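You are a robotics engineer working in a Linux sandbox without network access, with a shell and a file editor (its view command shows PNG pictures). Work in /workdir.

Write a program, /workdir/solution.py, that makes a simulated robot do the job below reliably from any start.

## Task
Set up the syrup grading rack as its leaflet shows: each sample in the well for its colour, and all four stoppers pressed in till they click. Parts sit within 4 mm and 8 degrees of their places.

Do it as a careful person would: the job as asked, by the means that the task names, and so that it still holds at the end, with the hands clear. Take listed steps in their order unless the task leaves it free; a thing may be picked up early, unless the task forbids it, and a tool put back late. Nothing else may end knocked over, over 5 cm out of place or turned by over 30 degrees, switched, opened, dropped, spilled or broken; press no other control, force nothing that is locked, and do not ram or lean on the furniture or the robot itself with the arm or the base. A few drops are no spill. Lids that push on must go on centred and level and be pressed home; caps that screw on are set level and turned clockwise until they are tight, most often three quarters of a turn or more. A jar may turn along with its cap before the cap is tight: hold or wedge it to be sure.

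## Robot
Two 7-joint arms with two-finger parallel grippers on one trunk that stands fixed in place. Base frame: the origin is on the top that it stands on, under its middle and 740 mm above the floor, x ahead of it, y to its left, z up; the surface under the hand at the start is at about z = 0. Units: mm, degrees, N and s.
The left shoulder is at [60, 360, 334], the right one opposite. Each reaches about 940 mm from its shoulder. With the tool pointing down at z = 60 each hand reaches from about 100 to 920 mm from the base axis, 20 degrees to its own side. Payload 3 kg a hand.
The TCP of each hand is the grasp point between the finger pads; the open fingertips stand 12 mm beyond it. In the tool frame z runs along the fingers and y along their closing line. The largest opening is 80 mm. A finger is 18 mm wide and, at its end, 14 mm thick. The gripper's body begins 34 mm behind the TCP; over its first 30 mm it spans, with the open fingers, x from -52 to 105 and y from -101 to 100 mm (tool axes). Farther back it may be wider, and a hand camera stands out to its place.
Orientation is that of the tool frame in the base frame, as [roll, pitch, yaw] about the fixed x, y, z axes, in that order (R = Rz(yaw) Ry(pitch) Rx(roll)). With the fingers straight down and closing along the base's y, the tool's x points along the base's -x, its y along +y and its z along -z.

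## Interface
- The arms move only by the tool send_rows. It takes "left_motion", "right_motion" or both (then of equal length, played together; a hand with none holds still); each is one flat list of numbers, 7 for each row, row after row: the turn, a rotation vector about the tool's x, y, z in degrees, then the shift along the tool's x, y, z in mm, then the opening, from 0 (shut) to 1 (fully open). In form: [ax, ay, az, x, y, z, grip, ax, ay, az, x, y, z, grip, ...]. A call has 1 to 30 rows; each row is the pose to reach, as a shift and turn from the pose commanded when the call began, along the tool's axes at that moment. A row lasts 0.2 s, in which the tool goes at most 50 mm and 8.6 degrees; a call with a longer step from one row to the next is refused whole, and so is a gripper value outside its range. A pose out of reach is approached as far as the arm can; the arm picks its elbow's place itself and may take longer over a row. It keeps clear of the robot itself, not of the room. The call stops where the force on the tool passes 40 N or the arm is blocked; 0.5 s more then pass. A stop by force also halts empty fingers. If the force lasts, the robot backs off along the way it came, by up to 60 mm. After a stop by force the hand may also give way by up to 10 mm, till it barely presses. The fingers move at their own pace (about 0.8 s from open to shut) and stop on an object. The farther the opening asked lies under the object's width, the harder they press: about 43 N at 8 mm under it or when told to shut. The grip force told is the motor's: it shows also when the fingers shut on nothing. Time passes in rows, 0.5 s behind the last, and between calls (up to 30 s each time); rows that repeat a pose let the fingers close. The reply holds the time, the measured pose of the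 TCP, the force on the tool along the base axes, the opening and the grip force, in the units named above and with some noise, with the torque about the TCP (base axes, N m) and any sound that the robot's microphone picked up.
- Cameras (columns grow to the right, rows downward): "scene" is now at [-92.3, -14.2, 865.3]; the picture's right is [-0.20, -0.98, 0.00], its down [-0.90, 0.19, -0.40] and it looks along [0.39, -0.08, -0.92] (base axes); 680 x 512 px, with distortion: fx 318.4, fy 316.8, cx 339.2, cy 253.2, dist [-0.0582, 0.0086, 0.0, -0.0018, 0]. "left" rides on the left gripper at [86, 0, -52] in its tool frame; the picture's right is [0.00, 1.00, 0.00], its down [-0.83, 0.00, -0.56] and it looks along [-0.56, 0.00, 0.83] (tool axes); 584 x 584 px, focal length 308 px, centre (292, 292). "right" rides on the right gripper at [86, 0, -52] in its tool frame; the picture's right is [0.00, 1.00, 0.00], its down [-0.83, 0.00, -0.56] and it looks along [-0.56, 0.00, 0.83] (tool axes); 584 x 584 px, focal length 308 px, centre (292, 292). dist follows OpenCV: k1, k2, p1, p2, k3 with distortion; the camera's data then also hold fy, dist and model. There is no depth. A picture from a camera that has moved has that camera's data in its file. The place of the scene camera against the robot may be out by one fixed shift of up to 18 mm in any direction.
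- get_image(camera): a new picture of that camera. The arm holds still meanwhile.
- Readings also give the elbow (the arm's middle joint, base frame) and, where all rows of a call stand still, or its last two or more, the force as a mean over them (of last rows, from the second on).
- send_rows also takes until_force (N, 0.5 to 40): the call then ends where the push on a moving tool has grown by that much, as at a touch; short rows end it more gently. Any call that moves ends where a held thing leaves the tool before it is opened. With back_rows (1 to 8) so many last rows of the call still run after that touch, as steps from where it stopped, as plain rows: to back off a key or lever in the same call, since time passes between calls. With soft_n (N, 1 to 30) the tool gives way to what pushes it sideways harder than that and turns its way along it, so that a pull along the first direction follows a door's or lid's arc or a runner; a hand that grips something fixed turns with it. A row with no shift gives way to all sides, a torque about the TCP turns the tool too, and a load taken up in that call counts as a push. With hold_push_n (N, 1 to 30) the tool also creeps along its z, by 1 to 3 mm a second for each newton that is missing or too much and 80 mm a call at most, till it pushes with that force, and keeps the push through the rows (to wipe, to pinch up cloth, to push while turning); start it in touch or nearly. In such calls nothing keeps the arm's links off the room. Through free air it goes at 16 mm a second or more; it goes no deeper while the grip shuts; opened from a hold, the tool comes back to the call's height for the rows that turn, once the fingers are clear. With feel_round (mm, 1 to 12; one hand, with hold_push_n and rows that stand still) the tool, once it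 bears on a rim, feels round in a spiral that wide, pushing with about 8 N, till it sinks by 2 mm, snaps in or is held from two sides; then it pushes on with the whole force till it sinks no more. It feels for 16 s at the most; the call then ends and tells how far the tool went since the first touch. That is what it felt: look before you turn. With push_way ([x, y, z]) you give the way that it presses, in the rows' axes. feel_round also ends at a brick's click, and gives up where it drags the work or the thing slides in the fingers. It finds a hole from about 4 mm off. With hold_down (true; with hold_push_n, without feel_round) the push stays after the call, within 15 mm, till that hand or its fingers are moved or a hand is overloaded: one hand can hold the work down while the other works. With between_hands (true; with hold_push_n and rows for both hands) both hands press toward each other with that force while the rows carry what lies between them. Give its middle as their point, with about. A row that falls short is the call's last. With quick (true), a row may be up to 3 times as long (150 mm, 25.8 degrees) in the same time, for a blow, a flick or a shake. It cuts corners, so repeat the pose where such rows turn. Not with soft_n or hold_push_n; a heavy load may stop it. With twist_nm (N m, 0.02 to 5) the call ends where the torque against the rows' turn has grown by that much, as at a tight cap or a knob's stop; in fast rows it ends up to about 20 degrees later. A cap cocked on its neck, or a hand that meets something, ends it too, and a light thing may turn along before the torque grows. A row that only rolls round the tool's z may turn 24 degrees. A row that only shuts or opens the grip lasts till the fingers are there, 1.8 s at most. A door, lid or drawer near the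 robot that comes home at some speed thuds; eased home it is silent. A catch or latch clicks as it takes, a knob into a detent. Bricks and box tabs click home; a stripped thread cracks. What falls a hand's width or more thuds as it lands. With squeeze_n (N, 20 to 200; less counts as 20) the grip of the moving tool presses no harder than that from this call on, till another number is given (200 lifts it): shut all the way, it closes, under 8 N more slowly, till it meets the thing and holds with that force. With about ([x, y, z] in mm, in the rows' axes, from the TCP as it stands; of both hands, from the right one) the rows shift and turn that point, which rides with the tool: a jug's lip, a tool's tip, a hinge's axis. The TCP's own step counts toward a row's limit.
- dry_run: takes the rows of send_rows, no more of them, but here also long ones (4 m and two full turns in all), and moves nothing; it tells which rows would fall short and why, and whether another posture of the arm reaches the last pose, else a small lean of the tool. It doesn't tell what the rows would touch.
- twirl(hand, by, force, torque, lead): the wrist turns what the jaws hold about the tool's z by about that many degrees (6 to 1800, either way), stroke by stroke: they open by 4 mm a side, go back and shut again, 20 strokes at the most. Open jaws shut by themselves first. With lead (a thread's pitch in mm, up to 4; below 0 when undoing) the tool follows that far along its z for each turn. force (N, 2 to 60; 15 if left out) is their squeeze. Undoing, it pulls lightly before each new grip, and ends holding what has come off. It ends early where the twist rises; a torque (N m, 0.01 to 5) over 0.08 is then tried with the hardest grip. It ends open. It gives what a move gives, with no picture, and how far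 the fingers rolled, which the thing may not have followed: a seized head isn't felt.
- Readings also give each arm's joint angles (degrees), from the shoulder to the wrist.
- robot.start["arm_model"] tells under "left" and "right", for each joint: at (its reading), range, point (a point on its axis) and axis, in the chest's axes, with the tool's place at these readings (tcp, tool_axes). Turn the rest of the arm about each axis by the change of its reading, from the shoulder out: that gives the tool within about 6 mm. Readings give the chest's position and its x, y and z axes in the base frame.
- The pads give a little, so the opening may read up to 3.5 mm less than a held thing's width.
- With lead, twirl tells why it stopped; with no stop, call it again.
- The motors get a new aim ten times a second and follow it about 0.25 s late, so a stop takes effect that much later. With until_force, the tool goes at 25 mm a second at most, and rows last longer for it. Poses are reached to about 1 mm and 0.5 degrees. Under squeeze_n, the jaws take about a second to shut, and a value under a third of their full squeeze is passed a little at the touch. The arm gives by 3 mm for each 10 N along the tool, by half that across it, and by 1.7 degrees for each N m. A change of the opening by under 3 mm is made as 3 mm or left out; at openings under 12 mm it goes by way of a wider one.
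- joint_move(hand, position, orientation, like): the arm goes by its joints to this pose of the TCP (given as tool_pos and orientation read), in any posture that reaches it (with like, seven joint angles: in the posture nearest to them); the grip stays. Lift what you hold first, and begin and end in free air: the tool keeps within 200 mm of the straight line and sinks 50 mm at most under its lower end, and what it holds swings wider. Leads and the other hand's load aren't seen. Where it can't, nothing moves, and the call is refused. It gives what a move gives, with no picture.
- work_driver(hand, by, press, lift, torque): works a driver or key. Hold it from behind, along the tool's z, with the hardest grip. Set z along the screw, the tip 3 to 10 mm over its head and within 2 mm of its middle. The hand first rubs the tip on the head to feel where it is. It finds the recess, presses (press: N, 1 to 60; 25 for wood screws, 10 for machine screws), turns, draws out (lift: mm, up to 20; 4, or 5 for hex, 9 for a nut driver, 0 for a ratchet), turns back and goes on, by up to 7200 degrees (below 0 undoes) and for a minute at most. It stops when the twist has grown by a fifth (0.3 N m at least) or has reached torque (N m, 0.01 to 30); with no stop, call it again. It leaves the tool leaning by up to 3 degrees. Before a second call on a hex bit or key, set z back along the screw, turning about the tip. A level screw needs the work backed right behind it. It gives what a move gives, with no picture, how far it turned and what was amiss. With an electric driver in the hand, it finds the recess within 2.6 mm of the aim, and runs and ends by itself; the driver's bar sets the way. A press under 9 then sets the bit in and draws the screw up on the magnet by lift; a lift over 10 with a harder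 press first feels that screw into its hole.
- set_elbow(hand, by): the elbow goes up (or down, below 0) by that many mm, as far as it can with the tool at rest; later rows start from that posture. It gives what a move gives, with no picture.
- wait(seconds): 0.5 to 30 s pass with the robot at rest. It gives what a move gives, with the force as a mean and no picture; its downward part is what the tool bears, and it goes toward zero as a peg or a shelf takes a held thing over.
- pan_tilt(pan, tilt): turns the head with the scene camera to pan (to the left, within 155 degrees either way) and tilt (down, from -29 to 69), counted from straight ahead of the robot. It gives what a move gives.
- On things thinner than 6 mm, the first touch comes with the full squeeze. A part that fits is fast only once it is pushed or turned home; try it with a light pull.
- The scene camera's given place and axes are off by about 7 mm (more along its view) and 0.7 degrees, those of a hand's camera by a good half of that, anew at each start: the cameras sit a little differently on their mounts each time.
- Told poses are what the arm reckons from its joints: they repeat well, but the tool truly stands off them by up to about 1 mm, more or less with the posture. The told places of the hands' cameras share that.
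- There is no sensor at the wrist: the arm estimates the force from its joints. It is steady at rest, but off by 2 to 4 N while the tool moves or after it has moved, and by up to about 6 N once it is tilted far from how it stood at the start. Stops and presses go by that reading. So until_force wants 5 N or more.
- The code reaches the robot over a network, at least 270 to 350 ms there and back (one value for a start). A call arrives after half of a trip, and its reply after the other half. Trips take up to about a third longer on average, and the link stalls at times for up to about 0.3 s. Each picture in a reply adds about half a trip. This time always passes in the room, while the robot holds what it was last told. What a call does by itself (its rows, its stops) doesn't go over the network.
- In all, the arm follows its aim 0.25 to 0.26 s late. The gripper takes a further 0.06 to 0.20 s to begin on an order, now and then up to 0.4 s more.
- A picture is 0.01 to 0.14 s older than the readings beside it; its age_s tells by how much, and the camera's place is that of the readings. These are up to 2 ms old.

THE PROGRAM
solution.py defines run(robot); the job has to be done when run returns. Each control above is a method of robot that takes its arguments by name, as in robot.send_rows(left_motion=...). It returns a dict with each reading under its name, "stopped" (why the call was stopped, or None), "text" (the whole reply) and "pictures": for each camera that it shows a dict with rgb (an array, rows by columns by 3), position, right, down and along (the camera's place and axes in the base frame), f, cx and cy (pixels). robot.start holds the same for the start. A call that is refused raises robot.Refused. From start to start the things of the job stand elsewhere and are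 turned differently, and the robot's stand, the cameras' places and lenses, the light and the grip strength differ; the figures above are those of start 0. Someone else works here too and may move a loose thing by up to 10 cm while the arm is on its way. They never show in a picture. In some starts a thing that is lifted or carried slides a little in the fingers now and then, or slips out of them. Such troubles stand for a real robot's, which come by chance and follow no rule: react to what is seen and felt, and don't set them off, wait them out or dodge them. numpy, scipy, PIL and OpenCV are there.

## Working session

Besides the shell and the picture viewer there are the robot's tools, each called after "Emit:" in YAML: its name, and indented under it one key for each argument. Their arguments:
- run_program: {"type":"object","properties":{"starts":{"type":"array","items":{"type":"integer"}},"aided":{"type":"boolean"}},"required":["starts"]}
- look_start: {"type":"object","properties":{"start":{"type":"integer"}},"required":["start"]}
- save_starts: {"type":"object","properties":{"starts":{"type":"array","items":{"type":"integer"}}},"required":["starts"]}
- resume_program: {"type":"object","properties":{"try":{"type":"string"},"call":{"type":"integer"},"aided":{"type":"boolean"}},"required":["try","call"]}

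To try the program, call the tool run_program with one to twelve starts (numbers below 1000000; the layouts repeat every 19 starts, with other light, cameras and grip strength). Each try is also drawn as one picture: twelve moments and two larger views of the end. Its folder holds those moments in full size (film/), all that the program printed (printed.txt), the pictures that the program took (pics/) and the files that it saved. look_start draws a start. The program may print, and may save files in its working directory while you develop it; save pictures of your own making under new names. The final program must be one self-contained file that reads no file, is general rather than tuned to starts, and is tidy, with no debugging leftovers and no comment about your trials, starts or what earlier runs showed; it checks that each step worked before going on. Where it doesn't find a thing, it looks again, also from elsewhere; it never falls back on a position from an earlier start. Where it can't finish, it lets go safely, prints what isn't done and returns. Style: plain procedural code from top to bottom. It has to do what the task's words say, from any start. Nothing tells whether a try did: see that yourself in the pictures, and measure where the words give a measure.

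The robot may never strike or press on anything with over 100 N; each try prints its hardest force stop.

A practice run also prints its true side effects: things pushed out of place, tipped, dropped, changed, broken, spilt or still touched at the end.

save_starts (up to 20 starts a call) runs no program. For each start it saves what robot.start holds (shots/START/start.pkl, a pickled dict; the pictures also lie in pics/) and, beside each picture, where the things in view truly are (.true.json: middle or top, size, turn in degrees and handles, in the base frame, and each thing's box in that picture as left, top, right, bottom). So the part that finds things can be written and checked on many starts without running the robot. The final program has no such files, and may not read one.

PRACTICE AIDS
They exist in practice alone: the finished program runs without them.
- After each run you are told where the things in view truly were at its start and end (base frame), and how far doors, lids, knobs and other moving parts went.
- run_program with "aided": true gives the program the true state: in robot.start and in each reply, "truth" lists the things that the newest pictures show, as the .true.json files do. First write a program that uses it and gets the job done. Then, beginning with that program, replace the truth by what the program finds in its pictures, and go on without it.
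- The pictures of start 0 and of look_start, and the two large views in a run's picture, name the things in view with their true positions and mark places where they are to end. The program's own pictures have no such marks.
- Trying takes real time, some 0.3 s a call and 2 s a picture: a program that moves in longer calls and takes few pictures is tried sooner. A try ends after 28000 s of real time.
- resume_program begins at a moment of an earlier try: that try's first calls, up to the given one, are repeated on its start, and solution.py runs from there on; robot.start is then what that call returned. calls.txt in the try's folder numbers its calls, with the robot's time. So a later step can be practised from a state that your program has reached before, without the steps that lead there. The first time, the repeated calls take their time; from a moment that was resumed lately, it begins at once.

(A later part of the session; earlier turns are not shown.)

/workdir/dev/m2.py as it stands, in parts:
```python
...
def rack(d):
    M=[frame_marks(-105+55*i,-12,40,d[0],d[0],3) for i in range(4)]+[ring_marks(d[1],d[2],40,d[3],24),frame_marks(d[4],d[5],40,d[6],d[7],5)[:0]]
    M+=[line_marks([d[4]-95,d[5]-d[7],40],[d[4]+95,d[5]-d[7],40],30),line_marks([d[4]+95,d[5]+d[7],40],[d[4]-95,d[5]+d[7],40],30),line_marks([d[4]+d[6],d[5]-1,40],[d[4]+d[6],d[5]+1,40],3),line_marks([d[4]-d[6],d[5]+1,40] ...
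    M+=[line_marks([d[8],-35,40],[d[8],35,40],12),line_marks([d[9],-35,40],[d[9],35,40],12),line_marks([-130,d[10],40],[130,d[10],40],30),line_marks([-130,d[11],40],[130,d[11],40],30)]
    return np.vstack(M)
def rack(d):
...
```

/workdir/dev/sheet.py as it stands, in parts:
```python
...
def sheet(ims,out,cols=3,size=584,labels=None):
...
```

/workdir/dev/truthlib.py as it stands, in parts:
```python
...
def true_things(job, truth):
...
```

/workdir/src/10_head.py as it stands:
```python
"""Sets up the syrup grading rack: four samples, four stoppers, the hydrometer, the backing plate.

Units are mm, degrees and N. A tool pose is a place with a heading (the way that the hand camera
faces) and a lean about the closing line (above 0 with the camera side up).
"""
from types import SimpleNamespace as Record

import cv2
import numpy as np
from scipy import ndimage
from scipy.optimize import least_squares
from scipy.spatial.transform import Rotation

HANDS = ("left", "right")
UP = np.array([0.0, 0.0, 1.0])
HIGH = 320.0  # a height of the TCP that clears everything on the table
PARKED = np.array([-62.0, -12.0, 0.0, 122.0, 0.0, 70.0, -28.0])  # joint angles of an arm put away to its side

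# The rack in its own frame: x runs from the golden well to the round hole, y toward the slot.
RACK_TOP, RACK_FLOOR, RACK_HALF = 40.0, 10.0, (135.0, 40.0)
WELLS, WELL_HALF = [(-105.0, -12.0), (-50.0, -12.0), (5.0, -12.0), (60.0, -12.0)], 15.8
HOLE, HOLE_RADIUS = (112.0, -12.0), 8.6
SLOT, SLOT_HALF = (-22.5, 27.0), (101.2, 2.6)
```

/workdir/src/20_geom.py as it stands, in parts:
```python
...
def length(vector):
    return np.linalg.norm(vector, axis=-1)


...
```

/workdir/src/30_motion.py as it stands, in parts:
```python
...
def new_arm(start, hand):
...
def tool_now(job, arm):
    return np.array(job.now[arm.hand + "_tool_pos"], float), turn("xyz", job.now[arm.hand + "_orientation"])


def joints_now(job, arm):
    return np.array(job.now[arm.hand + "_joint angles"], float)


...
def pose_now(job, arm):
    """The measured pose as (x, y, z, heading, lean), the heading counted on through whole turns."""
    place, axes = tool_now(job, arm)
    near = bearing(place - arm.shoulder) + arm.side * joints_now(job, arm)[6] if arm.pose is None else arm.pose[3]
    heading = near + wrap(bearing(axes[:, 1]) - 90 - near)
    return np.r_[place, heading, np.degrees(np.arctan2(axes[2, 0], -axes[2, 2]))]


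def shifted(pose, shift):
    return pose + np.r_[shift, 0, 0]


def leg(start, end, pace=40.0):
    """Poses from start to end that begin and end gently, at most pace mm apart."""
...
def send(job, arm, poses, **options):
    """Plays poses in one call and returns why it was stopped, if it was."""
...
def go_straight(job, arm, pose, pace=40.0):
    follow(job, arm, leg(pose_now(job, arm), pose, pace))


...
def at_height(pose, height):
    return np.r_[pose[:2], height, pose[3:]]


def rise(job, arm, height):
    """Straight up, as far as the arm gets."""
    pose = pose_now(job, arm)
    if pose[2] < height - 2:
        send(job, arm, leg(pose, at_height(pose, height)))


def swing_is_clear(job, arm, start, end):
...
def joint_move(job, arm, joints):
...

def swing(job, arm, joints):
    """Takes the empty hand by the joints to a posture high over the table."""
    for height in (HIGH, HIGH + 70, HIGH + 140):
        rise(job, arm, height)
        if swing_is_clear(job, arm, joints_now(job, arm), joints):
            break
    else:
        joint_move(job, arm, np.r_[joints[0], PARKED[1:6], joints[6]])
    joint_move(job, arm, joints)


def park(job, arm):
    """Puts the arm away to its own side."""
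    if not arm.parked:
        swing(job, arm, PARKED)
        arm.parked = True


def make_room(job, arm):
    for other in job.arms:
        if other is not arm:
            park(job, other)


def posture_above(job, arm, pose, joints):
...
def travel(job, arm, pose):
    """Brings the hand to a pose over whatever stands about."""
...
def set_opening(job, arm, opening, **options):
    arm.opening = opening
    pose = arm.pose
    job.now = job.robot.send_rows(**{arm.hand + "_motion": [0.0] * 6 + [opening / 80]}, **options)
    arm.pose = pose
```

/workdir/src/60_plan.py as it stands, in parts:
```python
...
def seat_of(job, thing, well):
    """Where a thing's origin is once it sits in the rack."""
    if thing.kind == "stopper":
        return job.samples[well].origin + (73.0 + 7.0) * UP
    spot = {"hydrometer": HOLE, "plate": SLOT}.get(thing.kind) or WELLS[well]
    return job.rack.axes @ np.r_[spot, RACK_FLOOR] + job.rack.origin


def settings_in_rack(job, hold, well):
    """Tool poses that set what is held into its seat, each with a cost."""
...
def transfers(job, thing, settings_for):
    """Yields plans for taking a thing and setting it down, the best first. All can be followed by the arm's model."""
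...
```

```bash
cd /workdir; cat src/60_plan.py; cat dev/build.sh dev/truthlib.py dev/lib.py dev/sheet.py dev/t_plan.py dev/x_collect.py
```

```text
# ---------------------------------------------------------------- planning a transfer

LEANS = (0.0, 12.0, -12.0, 22.0, -20.0, 33.0, -28.0, -36.0, 44.0)


def tips_below(lean):
    """How far the fingers' lowest corners are under the TCP."""
    return 12 * np.cos(np.radians(lean)) + 9.5 * abs(np.sin(np.radians(lean)))


def tilt_of(thing):
    return np.degrees(np.arccos(np.clip(thing.axes[2, 2], -1, 1)))


def grasps_for(thing):
    """Ways to take a thing: (tool pose, width between the fingers, cost)."""
    up, yaw, any_way = thing.axes[:, 2], bearing(thing.axes[:, 0]), np.arange(24) * 15.0
    if 15 < tilt_of(thing) < 168:
        any_way = bearing(up) + np.array([0.0, 180.0])
    # Each hold: headings, the height of the fingertips over the thing's origin, width and cost.
    holds = {"sample": [(yaw + np.arange(4) * 90.0, 35.0, 30.0, 0.0), (yaw + np.arange(4) * 90.0, 43.0, 30.0, 6.0),
                        (any_way, 61.0, 21.0, 22.0)],
             "stopper": [(any_way, -5.5, 23.0, 0.0), (any_way, -2.5, 23.0, 6.0)],
             "hydrometer": [(any_way, 98.0, 8.0, 0.0)],
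             "plate": [(yaw + np.arange(2) * 180.0, 64.0, 4.0, 0.0), (yaw + np.arange(2) * 180.0, 76.0, 4.0, 8.0)]}
    grasps = []
    for headings, tips, width, cost in holds[thing.kind]:
        height = thing.origin[2] + tips - 3 * (1 - up[2] ** 2)
        grasps += [(np.r_[thing.origin[:2], max(3.0, height) + tips_below(lean), heading, lean], width, cost)
                   for heading in headings for lean in LEANS]
    return grasps


def hold_of(thing, pose):
    """Where a thing lies in the tool's frame when it is taken at a pose."""
    axes = tool_axes(pose[3], pose[4])
    return Record(thing=thing, origin=axes.T @ (thing.origin - pose[:3]), axes=axes.T @ thing.axes)


def upright_lean(hold):
    return np.degrees(np.arctan2(hold.axes[0, 2], -hold.axes[2, 2]))


def pose_to_set(hold, origin, heading, lean):
    """The tool pose that puts the origin of what is held at a place."""
    return np.r_[origin - tool_axes(heading, lean) @ hold.origin, heading, lean]


def seat_of(job, thing, well):
    """Where a thing's origin is once it sits in the rack."""
    if thing.kind == "stopper":
        return job.samples[well].origin + (73.0 + 7.0) * UP
    spot = {"hydrometer": HOLE, "plate": SLOT}.get(thing.kind) or WELLS[well]
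    return job.rack.axes @ np.r_[spot, RACK_FLOOR] + job.rack.origin


def settings_in_rack(job, hold, well):
    """Tool poses that set what is held into its seat, each with a cost."""
    thing, lean = hold.thing, upright_lean(hold)
    if abs(lean) > 50:
        return []
    step = {"sample": 90, "plate": 180}.get(thing.kind, 30)
    yaw = bearing(job.rack.axes[:, 0]) - (bearing(tool_axes(0, lean) @ hold.axes[:, 0]) if step > 30 else 0)
    return [(pose_to_set(hold, seat_of(job, thing, well), yaw + angle, lean), 0.0) for angle in range(0, 360, step)]


def pose_cost(pose, opening, points):
    """What speaks against a pose at a thing: little room round the hand, and lean."""
    gap = gap_at(hand_boxes(opening), pose, points)
    return np.inf if gap < 1.5 else 60 / gap + 0.2 * abs(pose[4])


def posture_cost(arm, joints):
    return np.inf if joints is None else 40 / spare_range(arm, joints) + max(0.0, 75 - joints[3]) * 0.2


def near_points(points, place, radius=260.0):
    return points[length(points[:, :2] - place[:2]) < radius]


def transfers(job, thing, settings_for):
    """Yields plans for taking a thing and setting it down, the best first. All can be followed by the arm's model."""
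    points = obstacles(job, [thing])
    round_pick = near_points(points, thing.origin)
    picks = []
    for pose, width, extra in grasps_for(thing):
        cost, opening = min((pose_cost(pose, width + play, round_pick) + 60 / play, width + play) for play in (18.0, 9.0))
        for arm in job.arms * bool(np.isfinite(cost)):
            joints = natural_joints(arm, pose)
            total = cost + extra + posture_cost(arm, joints) + failure_cost(job, thing, arm, pose)
            if np.isfinite(total):
                picks.append(Record(arm=arm, grasp=headings_for(arm, pose), width=width, opening=opening, joints=joints,
                                    cost=total))
    plans, known = [], {}
    for pick in sorted(picks, key=lambda pick: pick.cost)[:80]:
        hold = hold_of(thing, pick.grasp)
        for pose, extra in settings_for(hold):
            key = (pick.arm.hand, pick.width, *pose.round())
            if key not in known:
                known[key] = pose_cost(pose, pick.width + 9, near_points(points, pose))
                if np.isfinite(known[key]):
                    known[key] += posture_cost(pick.arm, natural_joints(pick.arm, pose))
            pose = headings_for(pick.arm, pose)
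            cost = pick.cost + extra + known[key] + 0.02 * abs(pose[3] - pick.grasp[3])
            if np.isfinite(cost):
                plans.append(Record(**{**vars(pick), "cost": cost}, hold=hold, setting=pose))
    tried = {}
    for plan in sorted(plans, key=lambda plan: plan.cost):
        key = (plan.arm.hand, *plan.grasp.round())
        tried[key] = tried.get(key, 0) + 1
        if tried[key] > 3 or failure_cost(job, thing, plan.arm, plan.grasp) > 99:
            continue
        plan.above = posture_above(job, plan.arm, plan.grasp, plan.joints)
        if plan.above is not None:
            boxes = np.concatenate([hand_boxes(30.0), load_box(plan.hold)])
            plan.carry, _ = find_route(plan.arm, plan.joints, plan.grasp, plan.setting, points, boxes)
            if plan.carry is not None:
                yield plan


def failure_cost(job, thing, arm, pose):
    """Grasps like ones that didn't work at this thing come last."""
    cost = 0.0
    for other_thing, other_arm, other, weight in job.failures:
        if other_thing is thing and other_arm is arm and length(other[:2] - pose[:2]) < 20:
            alike = abs(wrap(other[3] - pose[3])) < 20 and abs(other[4] - pose[4]) < 15
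            cost += weight if alike else weight / 30
    return cost

#!/bin/bash
# usage: build.sh [extra files]  -> solution.py
cd /workdir; cat src/*.py "$@" > solution.py; python3 -m py_compile solution.py

NAMES = ["golden", "amber", "dark", "very dark"]
def true_things(job, truth):
    job.things=[]; job.samples=[None]*4; job.stoppers=[]; job.clutter=robot_points(job.arms)
    for t in truth:
        n=t['name']
        if 'size' not in t:
            job.clutter=np.vstack([job.clutter,lathe([(90,20),(70,60),(40,100)])+np.r_[t['centre'][:2],0]]); continue
        o=np.r_[t['centre'][:2],t['foot_top_z'][0]]; A=turn('z',t['yaw'])
        if n=='grading rack': th=job.rack=new_thing('rack',o,A)
        elif n.endswith('syrup sample'): th=job.samples[NAMES.index(n[:-13])]=new_thing('sample',o,A)
        elif n=='hydrometer':
            th=job.hydrometer=new_thing('hydrometer',o); job.things.append(new_thing('tray',np.r_[o[:2],0],A))
        elif n=='backing plate': th=job.plate=new_thing('plate',o,A)
        elif n=='stopper':
            th=new_thing('stopper',np.r_[o[:2],max(o[2],0)+16]); job.stoppers.append(th)
        elif 'leaflet' in n: th=job.leaflet=new_thing('leaflet',o-A[:,1]*96,A)
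        else: continue
        th.truth=t
        job.things.append(th)
import sys,glob,pickle,json,time,os
sys.path.insert(0,'/workdir/dev')
from sheet import *
for f in sorted(glob.glob('/workdir/src/*.py'))+['/workdir/dev/truthlib.py']: exec(compile(open(f).read(),f,'exec'))
np.set_printoptions(precision=1,suppress=True,linewidth=170)
def start_truth(s):
    d={}
    for c in ['scene','left','right']:
        for t in json.load(open(f'/workdir/shots/{s}/pics/000_{c}.true.json'))['things']: d[(t['name'],tuple(t['centre']))]=t
    return list(d.values())
def offline_job(s):
    st=pickle.load(open(f'/workdir/shots/{s}/start.pkl','rb'))
    job=Record(now=st,arms=[new_arm(st,h) for h in HANDS],failures=[])
    true_things(job,start_truth(s)); return job
import sys,glob,numpy as np
from PIL import Image, ImageDraw
def sheet(ims,out,cols=3,size=584,labels=None):
    rows=(len(ims)+cols-1)//cols
    W=Image.new('RGB',(cols*size,rows*size))
    for i,im in enumerate(ims):
        if not isinstance(im,Image.Image): im=Image.fromarray(np.asarray(im).astype(np.uint8))
        s=size/max(im.size)
        im=im.resize((int(im.size[0]*s),int(im.size[1]*s)),Image.LANCZOS if s<1.01 else Image.BICUBIC)
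        if labels: ImageDraw.Draw(im).text((4,4),str(labels[i]),fill=(0,0,255))
        W.paste(im,((i%cols)*size,(i//cols)*size))
    W.save(out)
from lib import *
for s in map(int,sys.argv[1:]):
    job=offline_job(s); out=[]; t0=time.time()
    for th,w in [(x,i) for i,x in enumerate(job.samples)]+[(x,i) for i,x in enumerate(job.stoppers)]+[(job.hydrometer,0),(job.plate,0)]:
        p=next(transfers(job,th,lambda h:settings_in_rack(job,h,w)),None)
        out.append(th.kind[:2]+(':NONE'+str(th.origin) if p is None else f":{p.arm.hand[0]}{p.grasp[4]:.0f}/{p.cost:.0f}/z{max(x[2] for x in p.carry):.0f}"))
        th.origin=seat_of(job,th,w); th.axes=job.rack.axes
    print(s,' '.join(out),round(time.time()-t0),flush=True)

import pickle, time
LOG=[]
def snap(job,arm,tag):
    cam='scene' if arm is None else arm.hand
    r=job.robot.get_image(camera=cam)
    LOG.append(dict(tag=tag,cam=cam,pic=r['pictures'][cam],truth=r['truth'],now={k:v for k,v in job.now.items() if k not in('pictures','truth','text')}))
    for t in r['truth']:
        for k in [k for k,o in enumerate(job.truth) if o['name']==t['name'] and (t['name']!='stopper' or length(np.subtract(o['centre'],t['centre']))<10)][::-1]: job.truth.pop(k)
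        job.truth.append(t)
def run(robot):
    np.set_printoptions(precision=0, suppress=True, linewidth=150)
    job = Record(robot=robot, now=robot.start, arms=[new_arm(robot.start, h) for h in HANDS], failures=[], truth=list(robot.start['truth']))
    true_things(job,job.truth)
    try:
        for a in job.arms: park(job,a)
        snap(job,None,'scene')
        for a in job.arms:
            y=job.rack.origin[1]
            for dy in (330,110):
                try: reach(job,a,np.array([343,y+a.side*dy,322,0,20.])); snap(job,a,'survey')
                except Setback as e: print('survey',e)
            out=job.rack.origin-a.shoulder; p=a.shoulder+unit(out)*max(length(out),380)
            for dh in (-80,0,80):
                try: reach(job,a,np.r_[p[:2],190,bearing(out)+dh,0]); snap(job,a,'calib')
                except Setback as e: print('calib',e)
        true_things(job,job.truth)
        todo=[(x,i) for i,x in enumerate(job.samples)]+[(x,i) for i,x in enumerate(job.stoppers[:4])]+[(job.hydrometer,0),(job.plate,0)]
        todo.sort(key=lambda x: -job.things.index(x[0]) if 0 else 0)
        for th,w in todo:
            real=job.samples; job.samples=[new_thing('sample',seat_of(job,real[0],i)) for i in range(4)]
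            ok=False
            for k,p in enumerate(transfers(job,th,lambda h:settings_in_rack(job,h,w))):
                if k>5: break
                try:
                    make_room(job,p.arm); p.arm.opening=p.opening
                    swing(job,p.arm,p.above)
                    path=leg(pose_now(job,p.arm),p.grasp)[::3]+[p.grasp]+p.carry
                    keep = np.unique(np.linspace(0, len(path) - 1, min(len(path), 30)).round().astype(int))
                    txt=robot.dry_run(**rows_for(job, p.arm, [path[i] for i in keep]))["text"]
                    if 'fall short' in txt:
                        print('  no',th.kind,p.arm.hand,p.grasp,p.joints,txt[22:].split(',')[0],txt[txt.index('('):][:70]); job.failures.append((th,p.arm,p.grasp,100.)); continue
                    hover=shifted(p.grasp,(65 if th.kind=='sample' else 55)*UP)
                    for sh in (80*way(hover[3])+40*UP,70*way(hover[3]+90)+40*UP,70*way(hover[3]-90)+40*UP,-60*way(hover[3])+60*UP,90*UP):
                        A=shifted(hover,sh)
                        if p.grasp[4]>25 and sh@way(hover[3])>50: continue
                        if gap_at(hand_boxes(p.opening),A,obstacles(job))>12 and natural_joints(p.arm,A) is not None:
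                            try: travel(job,p.arm,A); snap(job,p.arm,('A',th.kind,th.truth)); break
                            except Setback as e: print('A',e)
                    travel(job,p.arm,hover); snap(job,p.arm,('B',th.kind,th.truth)); ok=True
                    break
                except Setback as e: print(th.kind,e)
            if not ok: print('NONE',th.kind,th.origin)
            job.samples=real
        print('time',job.now['time'],len(job.stoppers))
    finally:
        pickle.dump((robot.start,LOG),open('log.pkl','wb'))
```

```bash
cd /workdir; cat dev/m2.py; ls runs/008_start18/pics runs/007_start5; cat shots/0/pics/000_scene.true.json | head -c 3500
```

```text
import sys,pickle; sys.path.insert(0,'dev')
from sheet import *
exec(open('src/10_head.py').read()); exec(open('src/20_geom.py').read())
SH=pickle.load(open('runs/003_start14/shots.pkl','rb'))
def mkview(p):
    return Record(rgb=cv2.GaussianBlur(p['rgb'].astype(np.float32),(0,0),0.7),eye=np.array(p['position'],float),axes=Rotation.from_matrix(np.array([p['right'],p['down'],p['along']]).T).as_matrix(),f=p['f'],c=np.array([p['cx'],p['cy']]))
def project(v,P,m):
    q=((P-v.eye)@v.axes-m[:3])@spin(m[3:])
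    return v.f*q[:,:2]/q[:,2:]+v.c-OFF
OFF=0.5
def rack(d):
    M=[frame_marks(-105+55*i,-12,40,d[0],d[0],3) for i in range(4)]+[ring_marks(d[1],d[2],40,d[3],24),frame_marks(d[4],d[5],40,d[6],d[7],5)[:0]]
    M+=[line_marks([d[4]-95,d[5]-d[7],40],[d[4]+95,d[5]-d[7],40],30),line_marks([d[4]+95,d[5]+d[7],40],[d[4]-95,d[5]+d[7],40],30),line_marks([d[4]+d[6],d[5]-1,40],[d[4]+d[6],d[5]+1,40],3),line_marks([d[4]-d[6],d[5]+1,40],[d[4]-d[6],d[5]-1,40],3)]
    M+=[line_marks([d[8],-35,40],[d[8],35,40],12),line_marks([d[9],-35,40],[d[9],35,40],12),line_marks([-130,d[10],40],[130,d[10],40],30),line_marks([-130,d[11],40],[130,d[11],40],30)]
    return np.vstack(M)
def rack(d):
    M=[]
    for i in range(4):
        for a in (0,90,180,270):
            c=np.array([-105+55*i,-12,40])+d[0]*way(a); M.append(line_marks(c-13*way(a+90),c+13*way(a+90),8))
    M+=[ring_marks(d[1],d[2],40,d[3],24)]
    M+=[line_marks([d[4]-95,d[5]-d[7],40],[d[4]+95,d[5]-d[7],40],30),line_marks([d[4]+95,d[5]+d[7],40],[d[4]-95,d[5]+d[7],40],30),line_marks([d[4]+d[6],d[5]-1,40],[d[4]+d[6],d[5]+1,40],3),line_marks([d[4]-d[6],d[5]+1,40],[d[4]-d[6],d[5]-1,40],3)]
    M+=[line_marks([d[8],-35,40],[d[8],35,40],12),line_marks([d[9],-35,40],[d[9],35,40],12),line_marks([-130,d[10],40],[130,d[10],40],30),line_marks([-130,d[11],40],[130,d[11],40],30)]
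    return np.vstack(M)
V=[mkview(SH[i][2]['pictures']['left']) for i in (10,11,12,13,14)]
x0=np.r_[328,-8,0,-152, np.zeros(6), 15.8,112,-12,8.6,-22.5,27,101.2,2.6,-135,135,-40,40]
x=x0.copy(); x[4:7]=0
sig=np.r_[9,9,1,9,4,4,4,.5,.5,.5,np.ones(12)]
def pts(x,v):
    M=moved_marks(rack(x[10:]),turn('z',x[3]),x[:3]); return project(v,M[:,:3],x[4:10]),project(v,M[:,:3]+M[:,3:],x[4:10])
for it,r in enumerate((8,6,4,2,1.5,1.5)):
    T=[]
    for v in V:
        a,b=pts(x,v); t=unit(b-a); n=np.c_[t[:,1],-t[:,0]]
        s=np.arange(-r-1,r+1.01,.5); g=(a[:,None]+n[:,None]*s[None,:,None]).astype(np.float32)
        pr=np.stack([ndimage.map_coordinates(v.rgb[...,c],[g[...,1],g[...,0]],order=3) for c in range(3)],-1)
        d=length(pr[:,2:]-pr[:,:-2]); k=np.argmax(d[:,1:-1],1)+1; i=np.arange(len(k))
        A,B,C=d[i,k-1],d[i,k],d[i,k+1]; off=s[1:-1][k]+.5*.5*(A-C)/np.minimum(A-2*B+C,-1e-6)
        ok=(B>=A)&(B>=C)&(B>5)&(a>3).all(1)&(a<580).all(1)&(a[:,1]<385)
        T.append((a+n*off[:,None],n,ok))
    def res(x):
        return np.concatenate([((pts(x,v)[0]-t)*n).sum(1)[ok] for v,(t,n,ok) in zip(V,T)]+[(x-x0)/(sig*np.r_[np.ones(10),np.ones(12)*(1 if it>2 else .001)])*.2])
    x=least_squares(res,x,loss='soft_l1' if it<2 else 'cauchy',f_scale=r/5).x
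    print(r,np.median(abs(res(x))).round(3),x[:10].round(2))
print(x[10:].round(2))
for v,(t,n,ok) in zip(V,T):
    e=((pts(x,v)[0]-t)*n).sum(1); print(ok.sum(),np.median(abs(e[ok])).round(2), np.linalg.lstsq(n[ok&(abs(e)<1)],e[ok&(abs(e)<1)])[0].round(2))
runs/007_start5:
calls.txt
film
film.png
log.pkl
pics
printed.txt
solution.py

runs/008_start18/pics:
000_left.json
000_left.png
000_right.json
000_right.png
000_scene.json
000_scene.png
009_scene.json
009_scene.png
{"time_s": 0.0, "things": [{"name": "grading rack", "centre": [356.0, -76.0, 20.0], "size": [274.0, 84.0, 40.0], "yaw": -85.0, "tilt": 0, "foot_top_z": [0.0, 40.0], "box": [275, 205, 370, 256]}, {"name": "golden syrup sample", "centre": [389.0, 161.0, 43.0], "size": [30.0, 30.0, 73.0], "yaw": -129.0, "tilt": 0, "foot_top_z": [6.0, 79.0], "box": [233, 222, 250, 242]}, {"name": "amber syrup sample", "centre": [117.0, 190.0, 37.0], "size": [30.0, 30.0, 73.0], "yaw": -129.0, "tilt": 0, "foot_top_z": [0.0, 73.0], "box": [230, 316, 249, 333]}, {"name": "dark syrup sample", "centre": [342.0, 262.0, 43.0], "size": [30.0, 30.0, 73.0], "yaw": -13.0, "tilt": 0, "foot_top_z": [6.0, 79.0], "box": [198, 242, 217, 260]}, {"name": "very dark syrup sample", "centre": [283.0, 163.0, 43.0], "size": [30.0, 30.0, 73.0], "yaw": -95.0, "tilt": 0, "foot_top_z": [6.0, 79.0], "box": [236, 256, 252, 273]}, {"name": "hydrometer", "centre": [349.0, -365.0, 72.0], "size": [16.0, 16.0, 131.0], "yaw": -93.0, "tilt": 0, "foot_top_z": [6.0, 137.0], "box": [413, 193, 426, 217]}, {"name": "backing plate", "centre": [414.0, -369.0, 51.0], "size": [200.0, 4.0, 90.0], "yaw": -93.0, "tilt": 0, "foot_top_z": [6.0, 96.0], "box": [379, 180, 448, 205]}, {"name": "stopper", "centre": [231.0, -210.0, 12.0], "size": [23.0, 23.0, 23.0], "yaw": -139.0, "tilt":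 0, "foot_top_z": [0.0, 23.0], "box": [372, 255, 381, 264]}, {"name": "stopper", "centre": [199.0, -292.0, 12.0], "size": [23.0, 23.0, 23.0], "yaw": 153.0, "tilt": 0, "foot_top_z": [0.0, 23.0], "box": [402, 259, 410, 268]}, {"name": "stopper", "centre": [296.0, -416.0, 18.0], "size": [23.0, 23.0, 23.0], "yaw": 41.0, "tilt": 0, "foot_top_z": [6.0, 29.0], "box": [432, 223, 441, 231]}, {"name": "syrup grading leaflet", "centre": [590.0, -174.0, 133.0], "size": [420.0, 193.0, 265.0], "yaw": -89.0, "tilt": 0, "foot_top_z": [0.0, 265.0], "box": [261, 80, 409, 201]}, {"name": "stopper tray", "centre": [346.0, -365.0, 15.0], "size": [230.0, 200.0, 30.0], "yaw": -93.0, "tilt": 0, "foot_top_z": [0.0, 30.0], "box": [373, 191, 455, 252]}, {"name": "sample tray", "centre": [331.0, 187.0, 6.0], "size": [200.0, 200.0, 12.0], "yaw": -86.0, "tilt": 0, "foot_top_z": [0.0, 12.0], "box": [199, 218, 277, 295]}]}
```

View /workdir/start0/pics/000_scene.png

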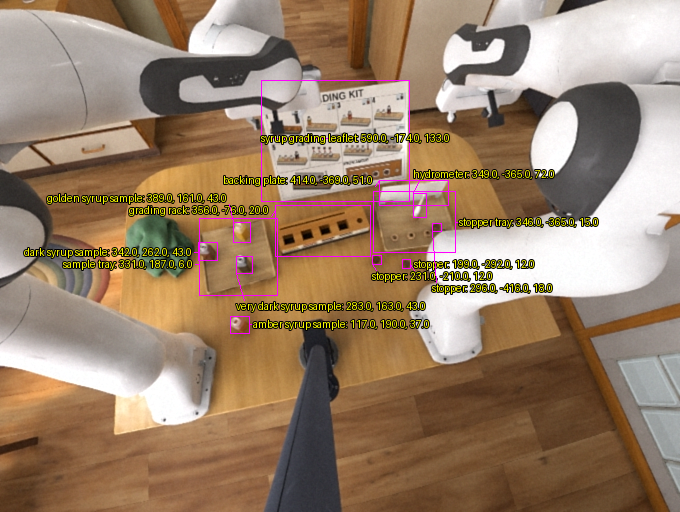

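View /workdir/runs/008_start18/pics/009_scene.png

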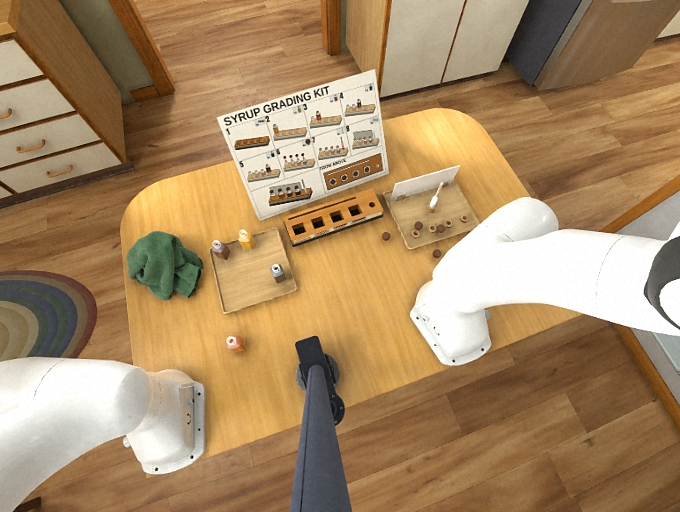

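```bash
cd /workdir; python3 - <<'E'
import re
s=open('src/10_head.py').read()
s=s.replace("PARKED = np.array([-62.0, -12.0, 0.0, 122.0, 0.0, 70.0, -28.0])  # joint angles of an arm put away to its side","PARKED = np.array([20.0, -42.0, 0.0, 72.0, 0.0, 90.0, -45.0])  # joint angles of an arm put away, high up")
open('src/10_head.py','w').write(s)
s=open('src/30_motion.py').read()
old=s[s.index("def swing(job"):s.index("def make_room")]
new='''def swing(job, arm, joints):
    """Takes the empty hand by the joints to a posture high over the table."""
    for height in (HIGH, HIGH + 70, HIGH + 140):
        rise(job, arm, height)
        if swing_is_clear(job, arm, joints_now(job, arm), joints):
            break
    start = joints_now(job, arm)
    try:
        joint_move(job, arm, joints)
    except Setback:
        if job.now["stopped"]:
            raise
        for share in (0.33, 0.67, 1.0):
            joint_move(job, arm, start + share * (joints - start))


def park(job, arm):
    """Puts the arm away over its own shoulder."""
    if not arm.parked:
        swing(job, arm, PARKED)
        arm.parked = True


'''
s=s.replace(old,new)
open('src/30_motion.py','w').write(s)
E
cat > dev/x_manip1.py <<'E'

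import pickle, time
LOG=[]
def snap(job,arm,tag):
    cam='scene' if arm is None else arm.hand
    r=job.robot.get_image(camera=cam)
    LOG.append(dict(tag=tag,cam=cam,pic=r['pictures'][cam],truth=r['truth'],now={k:v for k,v in job.now.items() if k not in('pictures','truth','text')}))
    for t in r['truth']:
        for k in [k for k,o in enumerate(job.truth) if o['name']==t['name'] and (t['name']!='stopper' or length(np.subtract(o['centre'],t['centre']))<10)][::-1]: job.truth.pop(k)
        job.truth.append(t)
def say(job,arm,tag,goal=None):
    n=job.now; t=n['text']; extra=[l for l in t.split('\n') if not l.startswith(('left_','right_','time','chest','head'))]
    p=pose_now(job,arm)
    print(' ',tag,'d',None if goal is None else (p-goal).round(1),'F',n[arm.hand+'_ft_force'],'w',n[arm.hand+'_grip_width'],'|',' '.join(extra)[:260])
def run(robot):
    np.set_printoptions(precision=1, suppress=True, linewidth=150)
    job = Record(robot=robot, now=robot.start, arms=[new_arm(robot.start, h) for h in HANDS], failures=[], truth=list(robot.start['truth']))
    true_things(job,job.truth)
    try:
        for a in job.arms: park(job,a)
        snap(job,None,'scene')
        true_things(job,job.truth)
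        todo=[(x,i) for i,x in enumerate(job.samples)]+[(x,i) for i,x in enumerate(job.stoppers[:4])]+[(job.hydrometer,0),(job.plate,0)]
        for th,w in todo:
            p=next(transfers(job,th,lambda h:settings_in_rack(job,h,w))); arm=p.arm
            print(th.kind,w,arm.hand,p.grasp,p.setting,job.now['time'])
            make_room(job,arm); arm.opening=p.opening
            swing(job,arm,p.above)
            go_straight(job,arm,shifted(p.grasp,60*UP)); snap(job,arm,('B',th.kind))
            go_straight(job,arm,shifted(p.grasp,20*UP))
            send(job,arm,leg(pose_now(job,arm),p.grasp,5.),until_force=10); 
            if job.now['stopped']: say(job,arm,'down',p.grasp)
            set_opening(job,arm,0.); say(job,arm,'shut',p.grasp); snap(job,arm,('held',th.kind))
            arm.load=p.hold
            depth=9 if th.kind=='stopper' else 30
            over=shifted(p.setting,(depth+6)*UP)
            send(job,arm,leg(pose_now(job,arm),shifted(p.grasp,35*UP),8.)); say(job,arm,'lift')
            travel(job,arm,over); snap(job,arm,('over',th.kind))
            send(job,arm,leg(pose_now(job,arm),shifted(p.setting,-4*UP),4.),until_force=7); say(job,arm,'in',p.setting)
            if pose_now(job,arm)[2]>p.setting[2]+depth-3:
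                snap(job,arm,('rim',th.kind))
                job.now=robot.send_rows(**{arm.hand+'_motion':[0.]*7*3},hold_push_n=10,feel_round=4,push_way=(tool_now(job,arm)[1].T@-UP).tolist()); say(job,arm,'feel',p.setting)
            if th.kind=='stopper':
                q=pose_now(job,arm)
                send(job,arm,leg(q,at_height(q,p.setting[2]-12),2.),until_force=30); say(job,arm,'press',p.setting)
            snap(job,arm,('set',th.kind))
            set_opening(job,arm,p.width+12); arm.load=None
            th.origin=seat_of(job,th,w); th.axes=job.rack.axes
            rise(job,arm,pose_now(job,arm)[2]+60); snap(job,arm,('after',th.kind))
        for a in job.arms: park(job,a)
        print('time',job.now['time'],len(job.stoppers))
    finally:
        pickle.dump((robot.start,LOG),open('log.pkl','wb'))
E
dev/build.sh dev/truthlib.py dev/x_manip1.py
```

```text
(no output)
```

Emit:
run_program:
  starts: [18]
  aided: true

```text
start 18: the program crashed; ended at 251 s after 123 calls; force stops 0; side effects: none; picture: runs/009_start18/film.png
truly, at the start (base frame, mm): grading rack middle [393.0, -171.0, 20.0], turned -88.0 degrees; golden syrup sample middle [393.0, 78.0, 43.0], turned 66.0 degrees; amber syrup sample middle [132.0, 166.0, 37.0], turned 84.0 degrees; dark syrup sample middle [386.0, 150.0, 43.0], turned -33.0 degrees; very dark syrup sample middle [271.0, 21.0, 43.0], turned -82.0 degrees; hydrometer middle [333.0, -450.0, 72.0], turned -90.0 degrees; backing plate middle [396.0, -450.0, 51.0], turned -90.0 degrees; stopper middle [288.0, -289.0, 12.0], turned -60.0 degrees; stopper middle [287.0, -387.0, 18.0], turned -160.0 degrees; syrup grading leaflet middle [572.0, -167.0, 133.0], turned -85.0 degrees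; stopper tray middle [330.0, -450.0, 15.0], turned -90.0 degrees; sample tray middle [319.0, 87.0, 6.0], turned -89.0 degrees
truly, at the end (base frame, mm): grading rack middle [393.0, -171.0, 20.0], turned -88.0 degrees; golden syrup sample middle [378.0, -67.0, 53.0], turned 92.0 degrees; amber syrup sample middle [380.0, -122.0, 53.0], turned 92.0 degrees; dark syrup sample middle [381.0, -177.0, 53.0], turned 2.0 degrees; very dark syrup sample middle [384.0, -230.0, 53.0], turned -88.0 degrees; hydrometer middle [333.0, -450.0, 72.0], turned -90.0 degrees; backing plate middle [396.0, -450.0, 51.0], turned -90.0 degrees; stopper middle [378.0, -67.0, 91.0], turned -73.0 degrees; stopper middle [380.0, -122.0, 91.0], turned -159.0 degrees; stopper middle [381.0, -177.0, 91.0], turned -144.0 degrees; stopper middle [258.0, -443.0, 18.0], turned -35.0 degrees; syrup grading leaflet middle [572.0, -167.0, 133.0], turned -85.0 degrees; sample tray middle [319.0, 87.0, 6.0], turned -89.0 degrees; stopper tray middle [330.0, -450.0, 15.0], turned -90.0 degrees
ol changed by as much as was asked; the commanded pose now lies on the row's line, as far along as the tool got
  feel d [-0.  -0.1  5.7  0.1 -0.2] F [1.5, -0.1, 5.2] w 21.7 | left joints allow a turn about the tool's z of: [180.0, -220.0] the left tool went since the first touch: [-0.6, 0.0, -0.5]
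  press d [ 0.5 -0.5 -1.   0.  -0.3] F [-3.7, 6.2, 28.8] w 22.4 | left joints allow a turn about the tool's z of: [180.0, -220.0] heard: snap
stopper 1 left [ 287.  -387.    30.2  -60.   -12. ] [ 379.3 -121.4   98.2  -58.   -12. ] 181.9
  shut d [-1.1  0.2 -1.   0.3 -0. ] F [0.3, -1.6, -1.6] w 21.7 | left joints allow a turn about the tool's z of: [250.0, -70.0]
  lift d None F [0.9, -0.9, -2.7] w 21.7 | left joints allow a turn about the tool's z of: [250.0, -110.0]
  in d [-0.7 -0.3  5.2  0.   0.1] F [0.3, -1.3, -0.4] w 21.7 | left joints allow a turn about the tool's z of: [250.0, -160.0] stopped in row 6 (left hand): the force on the tool changed by as much as was asked; the commanded pose now lies on the row's line, as far along as the tool got
  press d [ 0.9 -1.5 -2.5 -0.  -0.4] F [0.3, 2.2, 19.4] w 22.0 | left joints allow a turn about the tool's z of: [250.0, -160.0] heard: snap
stopper 2 left [ 193.  -401.    25.6 -165.   -28. ] [ 381.2 -176.4   99.6 -178.   -28. ] 214.6
  shut d [-0.1  0.  -0.2  0.  -0.2] F [0.2, -0.7, -1.7] w 21.7 | left joints allow a turn about the tool's z of: [70.0, -10.0]
  lift d None F [0.4, 0.9, -2.0] w 21.7 | left joints allow a turn about the tool's z of: [70.0, -10.0]
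  in d [ 0.2 -0.6  5.9 -0.   0.3] F [1.7, -1.2, 0.1] w 21.7 | left joints allow a turn about the tool's z of: [110.0, -270.0] stopped in row 6 (left hand): the force on the tool changed by as much as was asked; the commanded pose now lies on the row's line, as far along as the tool got
  press d [ 1.  -1.2  1.3  0.   0.3] F [-0.7, -0.5, -2.1] w 22.0 | left joints allow a turn about the tool's z of: [110.0, -270.0] heard: snap stopped in row 12 (left hand): the force on the tool changed by as much as was asked; the commanded pose now lies on the row's line, as far along as the tool got
Traceback (most recent call last):
  File "solution.py", line 673, in run
    p=next(transfers(job,th,lambda h:settings_in_rack(job,h,w))); arm=p.arm
StopIteration
```

```bash
cd /workdir; sed -e "s/left joints allow a turn about the tool's z of: \[[^]]*\]//; s/right joints allow a turn about the tool's z of: \[[^]]*\]//; s/the force on the tool changed.*//" runs/009_start18/printed.txt | cut -c1-200 | head -60
```

```text
sample 0 left [393.  78.  61. -24.   0.] [377.3 -66.5  65.    2.   -0. ] 6.3
  shut d [-0.3  0.1 -0.3 -0.2 -0.2] F [0.4, -0.7, -2.0] w 29.3 | 
  lift d None F [0.1, 1.0, -4.5] w 29.3 | 
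  in d [-0.  -0.5  6.   0.1  0.1] F [0.0, -0.8, -0.6] w 29.3 |  stopped in row 12 (left hand): 
sample 1 right [132. 166.  55.  84.   0.] [ 379.3 -121.4   65.    92.    -0. ] 33.7
  shut d [ 0.   0.2  0.4  0.4 -0.2] F [1.0, -1.2, 2.0] w 29.3 | 
  lift d None F [1.8, -1.9, -1.9] w 29.3 | 
  in d [0.  0.2 6.6 0.  0. ] F [0.3, -0.2, -0.2] w 29.3 |  stopped in row 13 (right hand): 
sample 2 left [ 386.  150.   61. -123.    0.] [ 381.2 -176.4   65.   -88.    -0. ] 68.2
  shut d [-0.1 -0.1  0.3 -0.2  0.1] F [0.2, -0.3, 0.9] w 29.3 | 
  lift d None F [0.2, 0.2, -3.4] w 29.3 | 
  in d [ 0.5 -0.5  6.6 -0.  -0.1] F [-0.3, -0.2, -0.8] w 29.3 |  stopped in row 12 (left hand): 
sample 3 left [271.  21.  61. -82.   0.] [ 383.1 -231.4   65.   -88.    -0. ] 101.8
  shut d [-0.1 -0.4 -0.3 -0.  -0.3] F [0.6, -0.5, 0.3] w 29.3 | 
  lift d None F [0.8, -0.2, -2.8] w 29.3 | 
  in d [ 0.4  0.2  5.9 -0.1  0. ] F [0.0, 0.6, 2.0] w 29.3 |  stopped in row 13 (left hand): 
stopper 0 left [ 288.  -289.    22.5 -105.     0. ] [ 377.3  -66.5   96.5 -118.    -0. ] 131.2
  shut d [0.8 0.6 0.4 0.  0. ] F [1.3, -1.7, -1.1] w 21.7 | 
  lift d None F [1.8, -0.9, -3.0] w 21.7 | 
  in d [ 0.5 -0.2  6.6 -0.2 -0.3] F [0.8, 1.0, -0.4] w 21.7 |  stopped in row 5 (left hand): 
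  feel d [-0.  -0.1  5.7  0.1 -0.2] F [1.5, -0.1, 5.2] w 21.7 |  the left tool went since the first touch: [-0.6, 0.0, -0.5]
  press d [ 0.5 -0.5 -1.   0.  -0.3] F [-3.7, 6.2, 28.8] w 22.4 |  heard: snap
stopper 1 left [ 287.  -387.    30.2  -60.   -12. ] [ 379.3 -121.4   98.2  -58.   -12. ] 181.9
  shut d [-1.1  0.2 -1.   0.3 -0. ] F [0.3, -1.6, -1.6] w 21.7 | 
  lift d None F [0.9, -0.9, -2.7] w 21.7 | 
  in d [-0.7 -0.3  5.2  0.   0.1] F [0.3, -1.3, -0.4] w 21.7 |  stopped in row 6 (left hand): 
  press d [ 0.9 -1.5 -2.5 -0.  -0.4] F [0.3, 2.2, 19.4] w 22.0 |  heard: snap
stopper 2 left [ 193.  -401.    25.6 -165.   -28. ] [ 381.2 -176.4   99.6 -178.   -28. ] 214.6
  shut d [-0.1  0.  -0.2  0.  -0.2] F [0.2, -0.7, -1.7] w 21.7 | 
  lift d None F [0.4, 0.9, -2.0] w 21.7 | 
  in d [ 0.2 -0.6  5.9 -0.   0.3] F [1.7, -1.2, 0.1] w 21.7 |  stopped in row 6 (left hand): 
  press d [ 1.  -1.2  1.3  0.   0.3] F [-0.7, -0.5, -2.1] w 22.0 |  heard: snap stopped in row 12 (left hand): 
Traceback (most recent call last):
  File "solution.py", line 673, in run
    p=next(transfers(job,th,lambda h:settings_in_rack(job,h,w))); arm=p.arm
StopIteration
```

View /workdir/runs/009_start18/film.png

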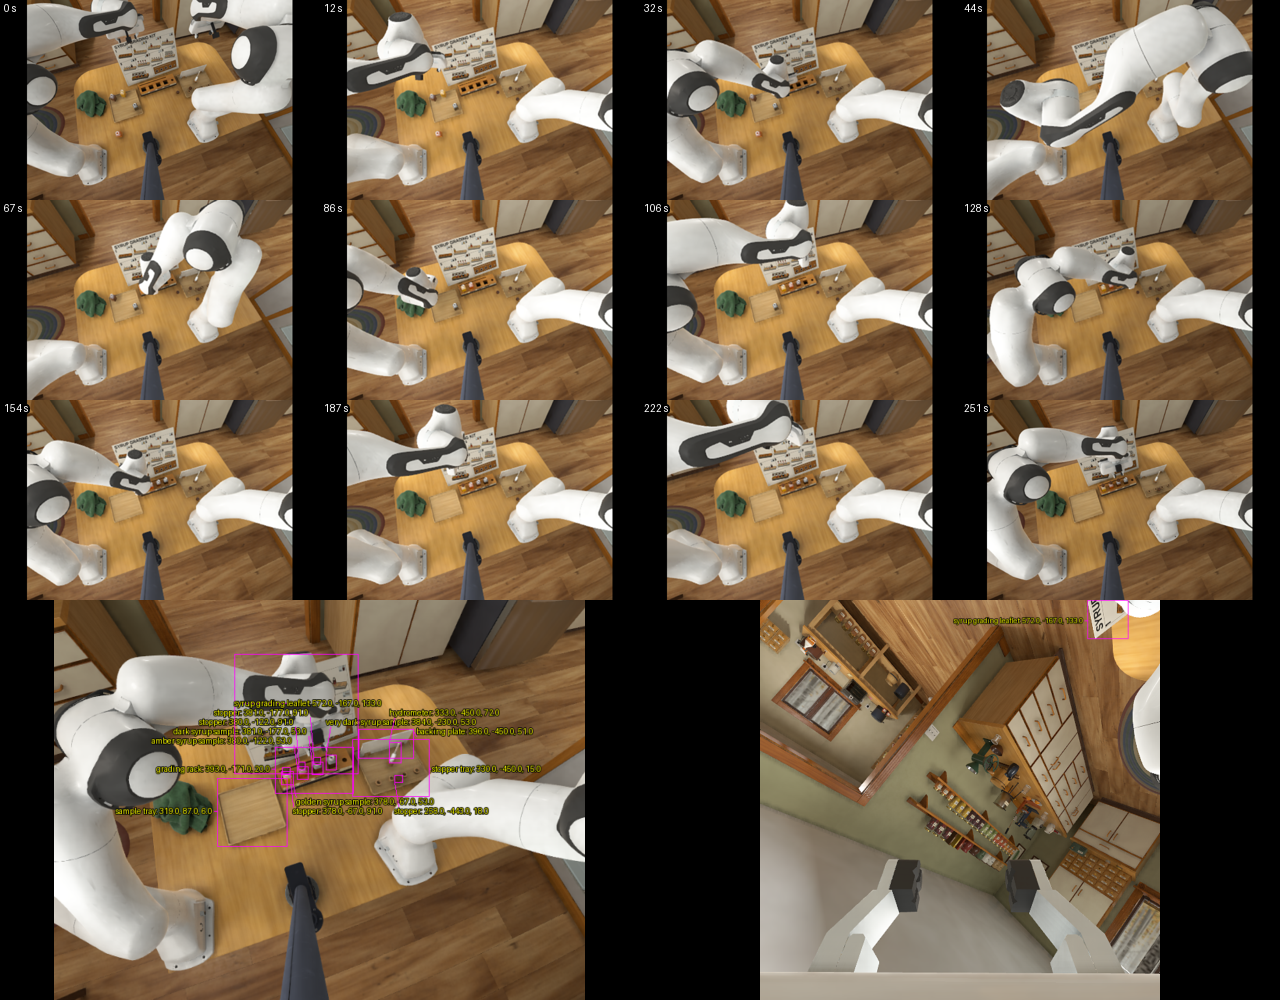

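```bash
cd /workdir/dev; cat > t.py <<'E'
from lib import *
st,L=pickle.load(open('../runs/009_start18/log.pkl','rb'))
for i,e in enumerate(L):
    if e['cam']=='scene': continue
    p=np.array(e['now'][e['cam']+'_tool_pos'])
    c=[t for t in e['truth'] if 'size' in t and length(np.array(t['centre'][:2])-p[:2])<14]
    print(i,e['tag'],p,[(t['name'][:6],t['centre'],t['foot_top_z'],t['tilt']) for t in c])
sheet([L[i]['pic']['rgb'] for i in (1,2,3,4,5,21,22,23,26)],'../pics/a.png',3,520)
E
python3 t.py
```

```text
1 ('B', 'sample') [393.4  78.5 121.2] [('golden', [393.0, 78.0, 43.0], [6.0, 79.0], 0)]
2 ('held', 'sample') [392.7  78.1  60.7] [('golden', [393.0, 78.0, 43.0], [6.0, 79.0], 0)]
3 ('over', 'sample') [377.7 -66.9  99.7] [('golden', [379.0, -67.0, 81.0], [45.0, 118.0], 0)]
4 ('set', 'sample') [377.3 -67.   71. ] [('golden', [378.0, -67.0, 53.0], [16.0, 89.0], 0)]
5 ('after', 'sample') [377.7 -65.8 130.6] [('golden', [378.0, -67.0, 53.0], [16.0, 89.0], 0)]
6 ('B', 'sample') [131.9 165.7 114.6] [('amber ', [132.0, 166.0, 37.0], [0.0, 73.0], 0)]
7 ('held', 'sample') [132.  166.2  55.4] [('amber ', [132.0, 166.0, 37.0], [0.0, 73.0], 0)]
8 ('over', 'sample') [ 379.7 -121.2  102.1] [('amber ', [380.0, -121.0, 83.0], [46.0, 119.0], 1)]
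9 ('set', 'sample') [ 379.3 -121.2   71.6] [('amber ', [379.0, -121.0, 53.0], [16.0, 89.0], 0)]
10 ('after', 'sample') [ 379.3 -121.6  131.4] [('amber ', [379.0, -121.0, 53.0], [16.0, 89.0], 0)]
11 ('B', 'sample') [386.1 149.8 121.9] [('dark s', [386.0, 150.0, 43.0], [6.0, 79.0], 0)]
12 ('held', 'sample') [385.9 149.9  61.3] [('dark s', [386.0, 150.0, 43.0], [6.0, 79.0], 0)]
13 ('over', 'sample') [ 381.3 -176.9  100. ] [('gradin', [393.0, -171.0, 20.0], [0.0, 40.0], 0), ('dark s', [382.0, -177.0, 81.0], [45.0, 118.0], 0)]
14 ('set', 'sample') [ 381.7 -176.9   71.6] [('gradin', [393.0, -171.0, 20.0], [0.0, 40.0], 0), ('dark s', [382.0, -177.0, 53.0], [16.0, 89.0], 0)]
15 ('after', 'sample') [ 381.9 -176.7  131.7] [('gradin', [393.0, -171.0, 20.0], [0.0, 40.0], 0), ('dark s', [382.0, -177.0, 53.0], [16.0, 89.0], 0)]
16 ('B', 'sample') [271.   20.9 121.1] [('very d', [271.0, 21.0, 43.0], [6.0, 79.0], 0)]
17 ('held', 'sample') [270.9  20.6  60.7] [('very d', [271.0, 21.0, 43.0], [6.0, 79.0], 0)]
18 ('over', 'sample') [ 383.1 -232.   101.6] [('very d', [384.0, -231.0, 83.0], [46.0, 119.0], 0)]
19 ('set', 'sample') [ 383.5 -231.2   70.9] [('very d', [384.0, -230.0, 53.0], [16.0, 89.0], 0)]
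20 ('after', 'sample') [ 383.3 -231.7  131.1] [('very d', [384.0, -230.0, 53.0], [16.0, 89.0], 0)]
21 ('B', 'stopper') [ 288.9 -288.5   82.3] [('stoppe', [288.0, -289.0, 12.0], [0.0, 23.0], 0)]
22 ('held', 'stopper') [ 288.8 -288.4   22.9] [('stoppe', [289.0, -290.0, 12.0], [0.0, 23.0], 0)]
23 ('over', 'stopper') [377.  -64.9 110.7] [('golden', [377.0, -66.0, 53.0], [16.0, 89.0], 0), ('stoppe', [376.0, -66.0, 100.0], [88.0, 111.0], 0)]
24 ('rim', 'stopper') [377.8 -66.7 103.1] [('golden', [377.0, -67.0, 53.0], [16.0, 89.0], 0), ('stoppe', [377.0, -68.0, 92.0], [80.0, 104.0], 1)]
25 ('set', 'stopper') [377.8 -67.   95.5] [('golden', [378.0, -67.0, 52.0], [16.0, 89.0], 0), ('stoppe', [378.0, -68.0, 90.0], [79.0, 102.0], 0)]
26 ('after', 'stopper') [376.2 -66.2 140.8] [('golden', [378.0, -67.0, 53.0], [16.0, 89.0], 0), ('stoppe', [378.0, -67.0, 91.0], [79.0, 102.0], 0)]
27 ('B', 'stopper') [ 288.  -387.2   90.1] [('stoppe', [287.0, -387.0, 18.0], [6.0, 29.0], 0)]
28 ('held', 'stopper') [ 285.9 -386.8   29.2] [('stoppe', [287.0, -387.0, 18.0], [6.0, 29.0], 0)]
29 ('over', 'stopper') [ 379.1 -121.   113.8] [('amber ', [379.0, -121.0, 53.0], [16.0, 89.0], 0), ('stoppe', [379.0, -121.0, 102.0], [91.0, 114.0], 1)]
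30 ('set', 'stopper') [ 380.2 -122.9   95.7] [('amber ', [380.0, -122.0, 52.0], [16.0, 89.0], 0), ('stoppe', [380.0, -122.0, 91.0], [79.0, 102.0], 1)]
31 ('after', 'stopper') [ 379.4 -121.5  145.7] [('amber ', [380.0, -122.0, 53.0], [16.0, 89.0], 0), ('stoppe', [380.0, -122.0, 91.0], [79.0, 102.0], 0)]
32 ('B', 'stopper') [ 192.6 -400.2   85.6] [('stoppe', [193.0, -401.0, 12.0], [0.0, 23.0], 0)]
33 ('held', 'stopper') [ 192.9 -401.    25.4] [('stoppe', [193.0, -401.0, 12.0], [0.0, 23.0], 0)]
34 ('over', 'stopper') [ 381.1 -176.2  115. ] [('gradin', [393.0, -171.0, 20.0], [0.0, 40.0], 0), ('dark s', [382.0, -177.0, 53.0], [16.0, 89.0], 0), ('stoppe', [382.0, -176.0, 102.0], [90.0, 114.0], 1)]
35 ('set', 'stopper') [ 382.2 -177.6  100.9] [('gradin', [393.0, -171.0, 20.0], [0.0, 40.0], 0), ('dark s', [382.0, -177.0, 55.0], [18.0, 92.0], 1), ('stoppe', [382.0, -177.0, 93.0], [82.0, 105.0], 0)]
36 ('after', 'stopper') [ 382.  -176.8  161.4] [('gradin', [393.0, -171.0, 20.0], [0.0, 40.0], 0), ('dark s', [381.0, -177.0, 53.0], [16.0, 89.0], 0), ('stoppe', [381.0, -177.0, 91.0], [79.0, 102.0], 0)]
```

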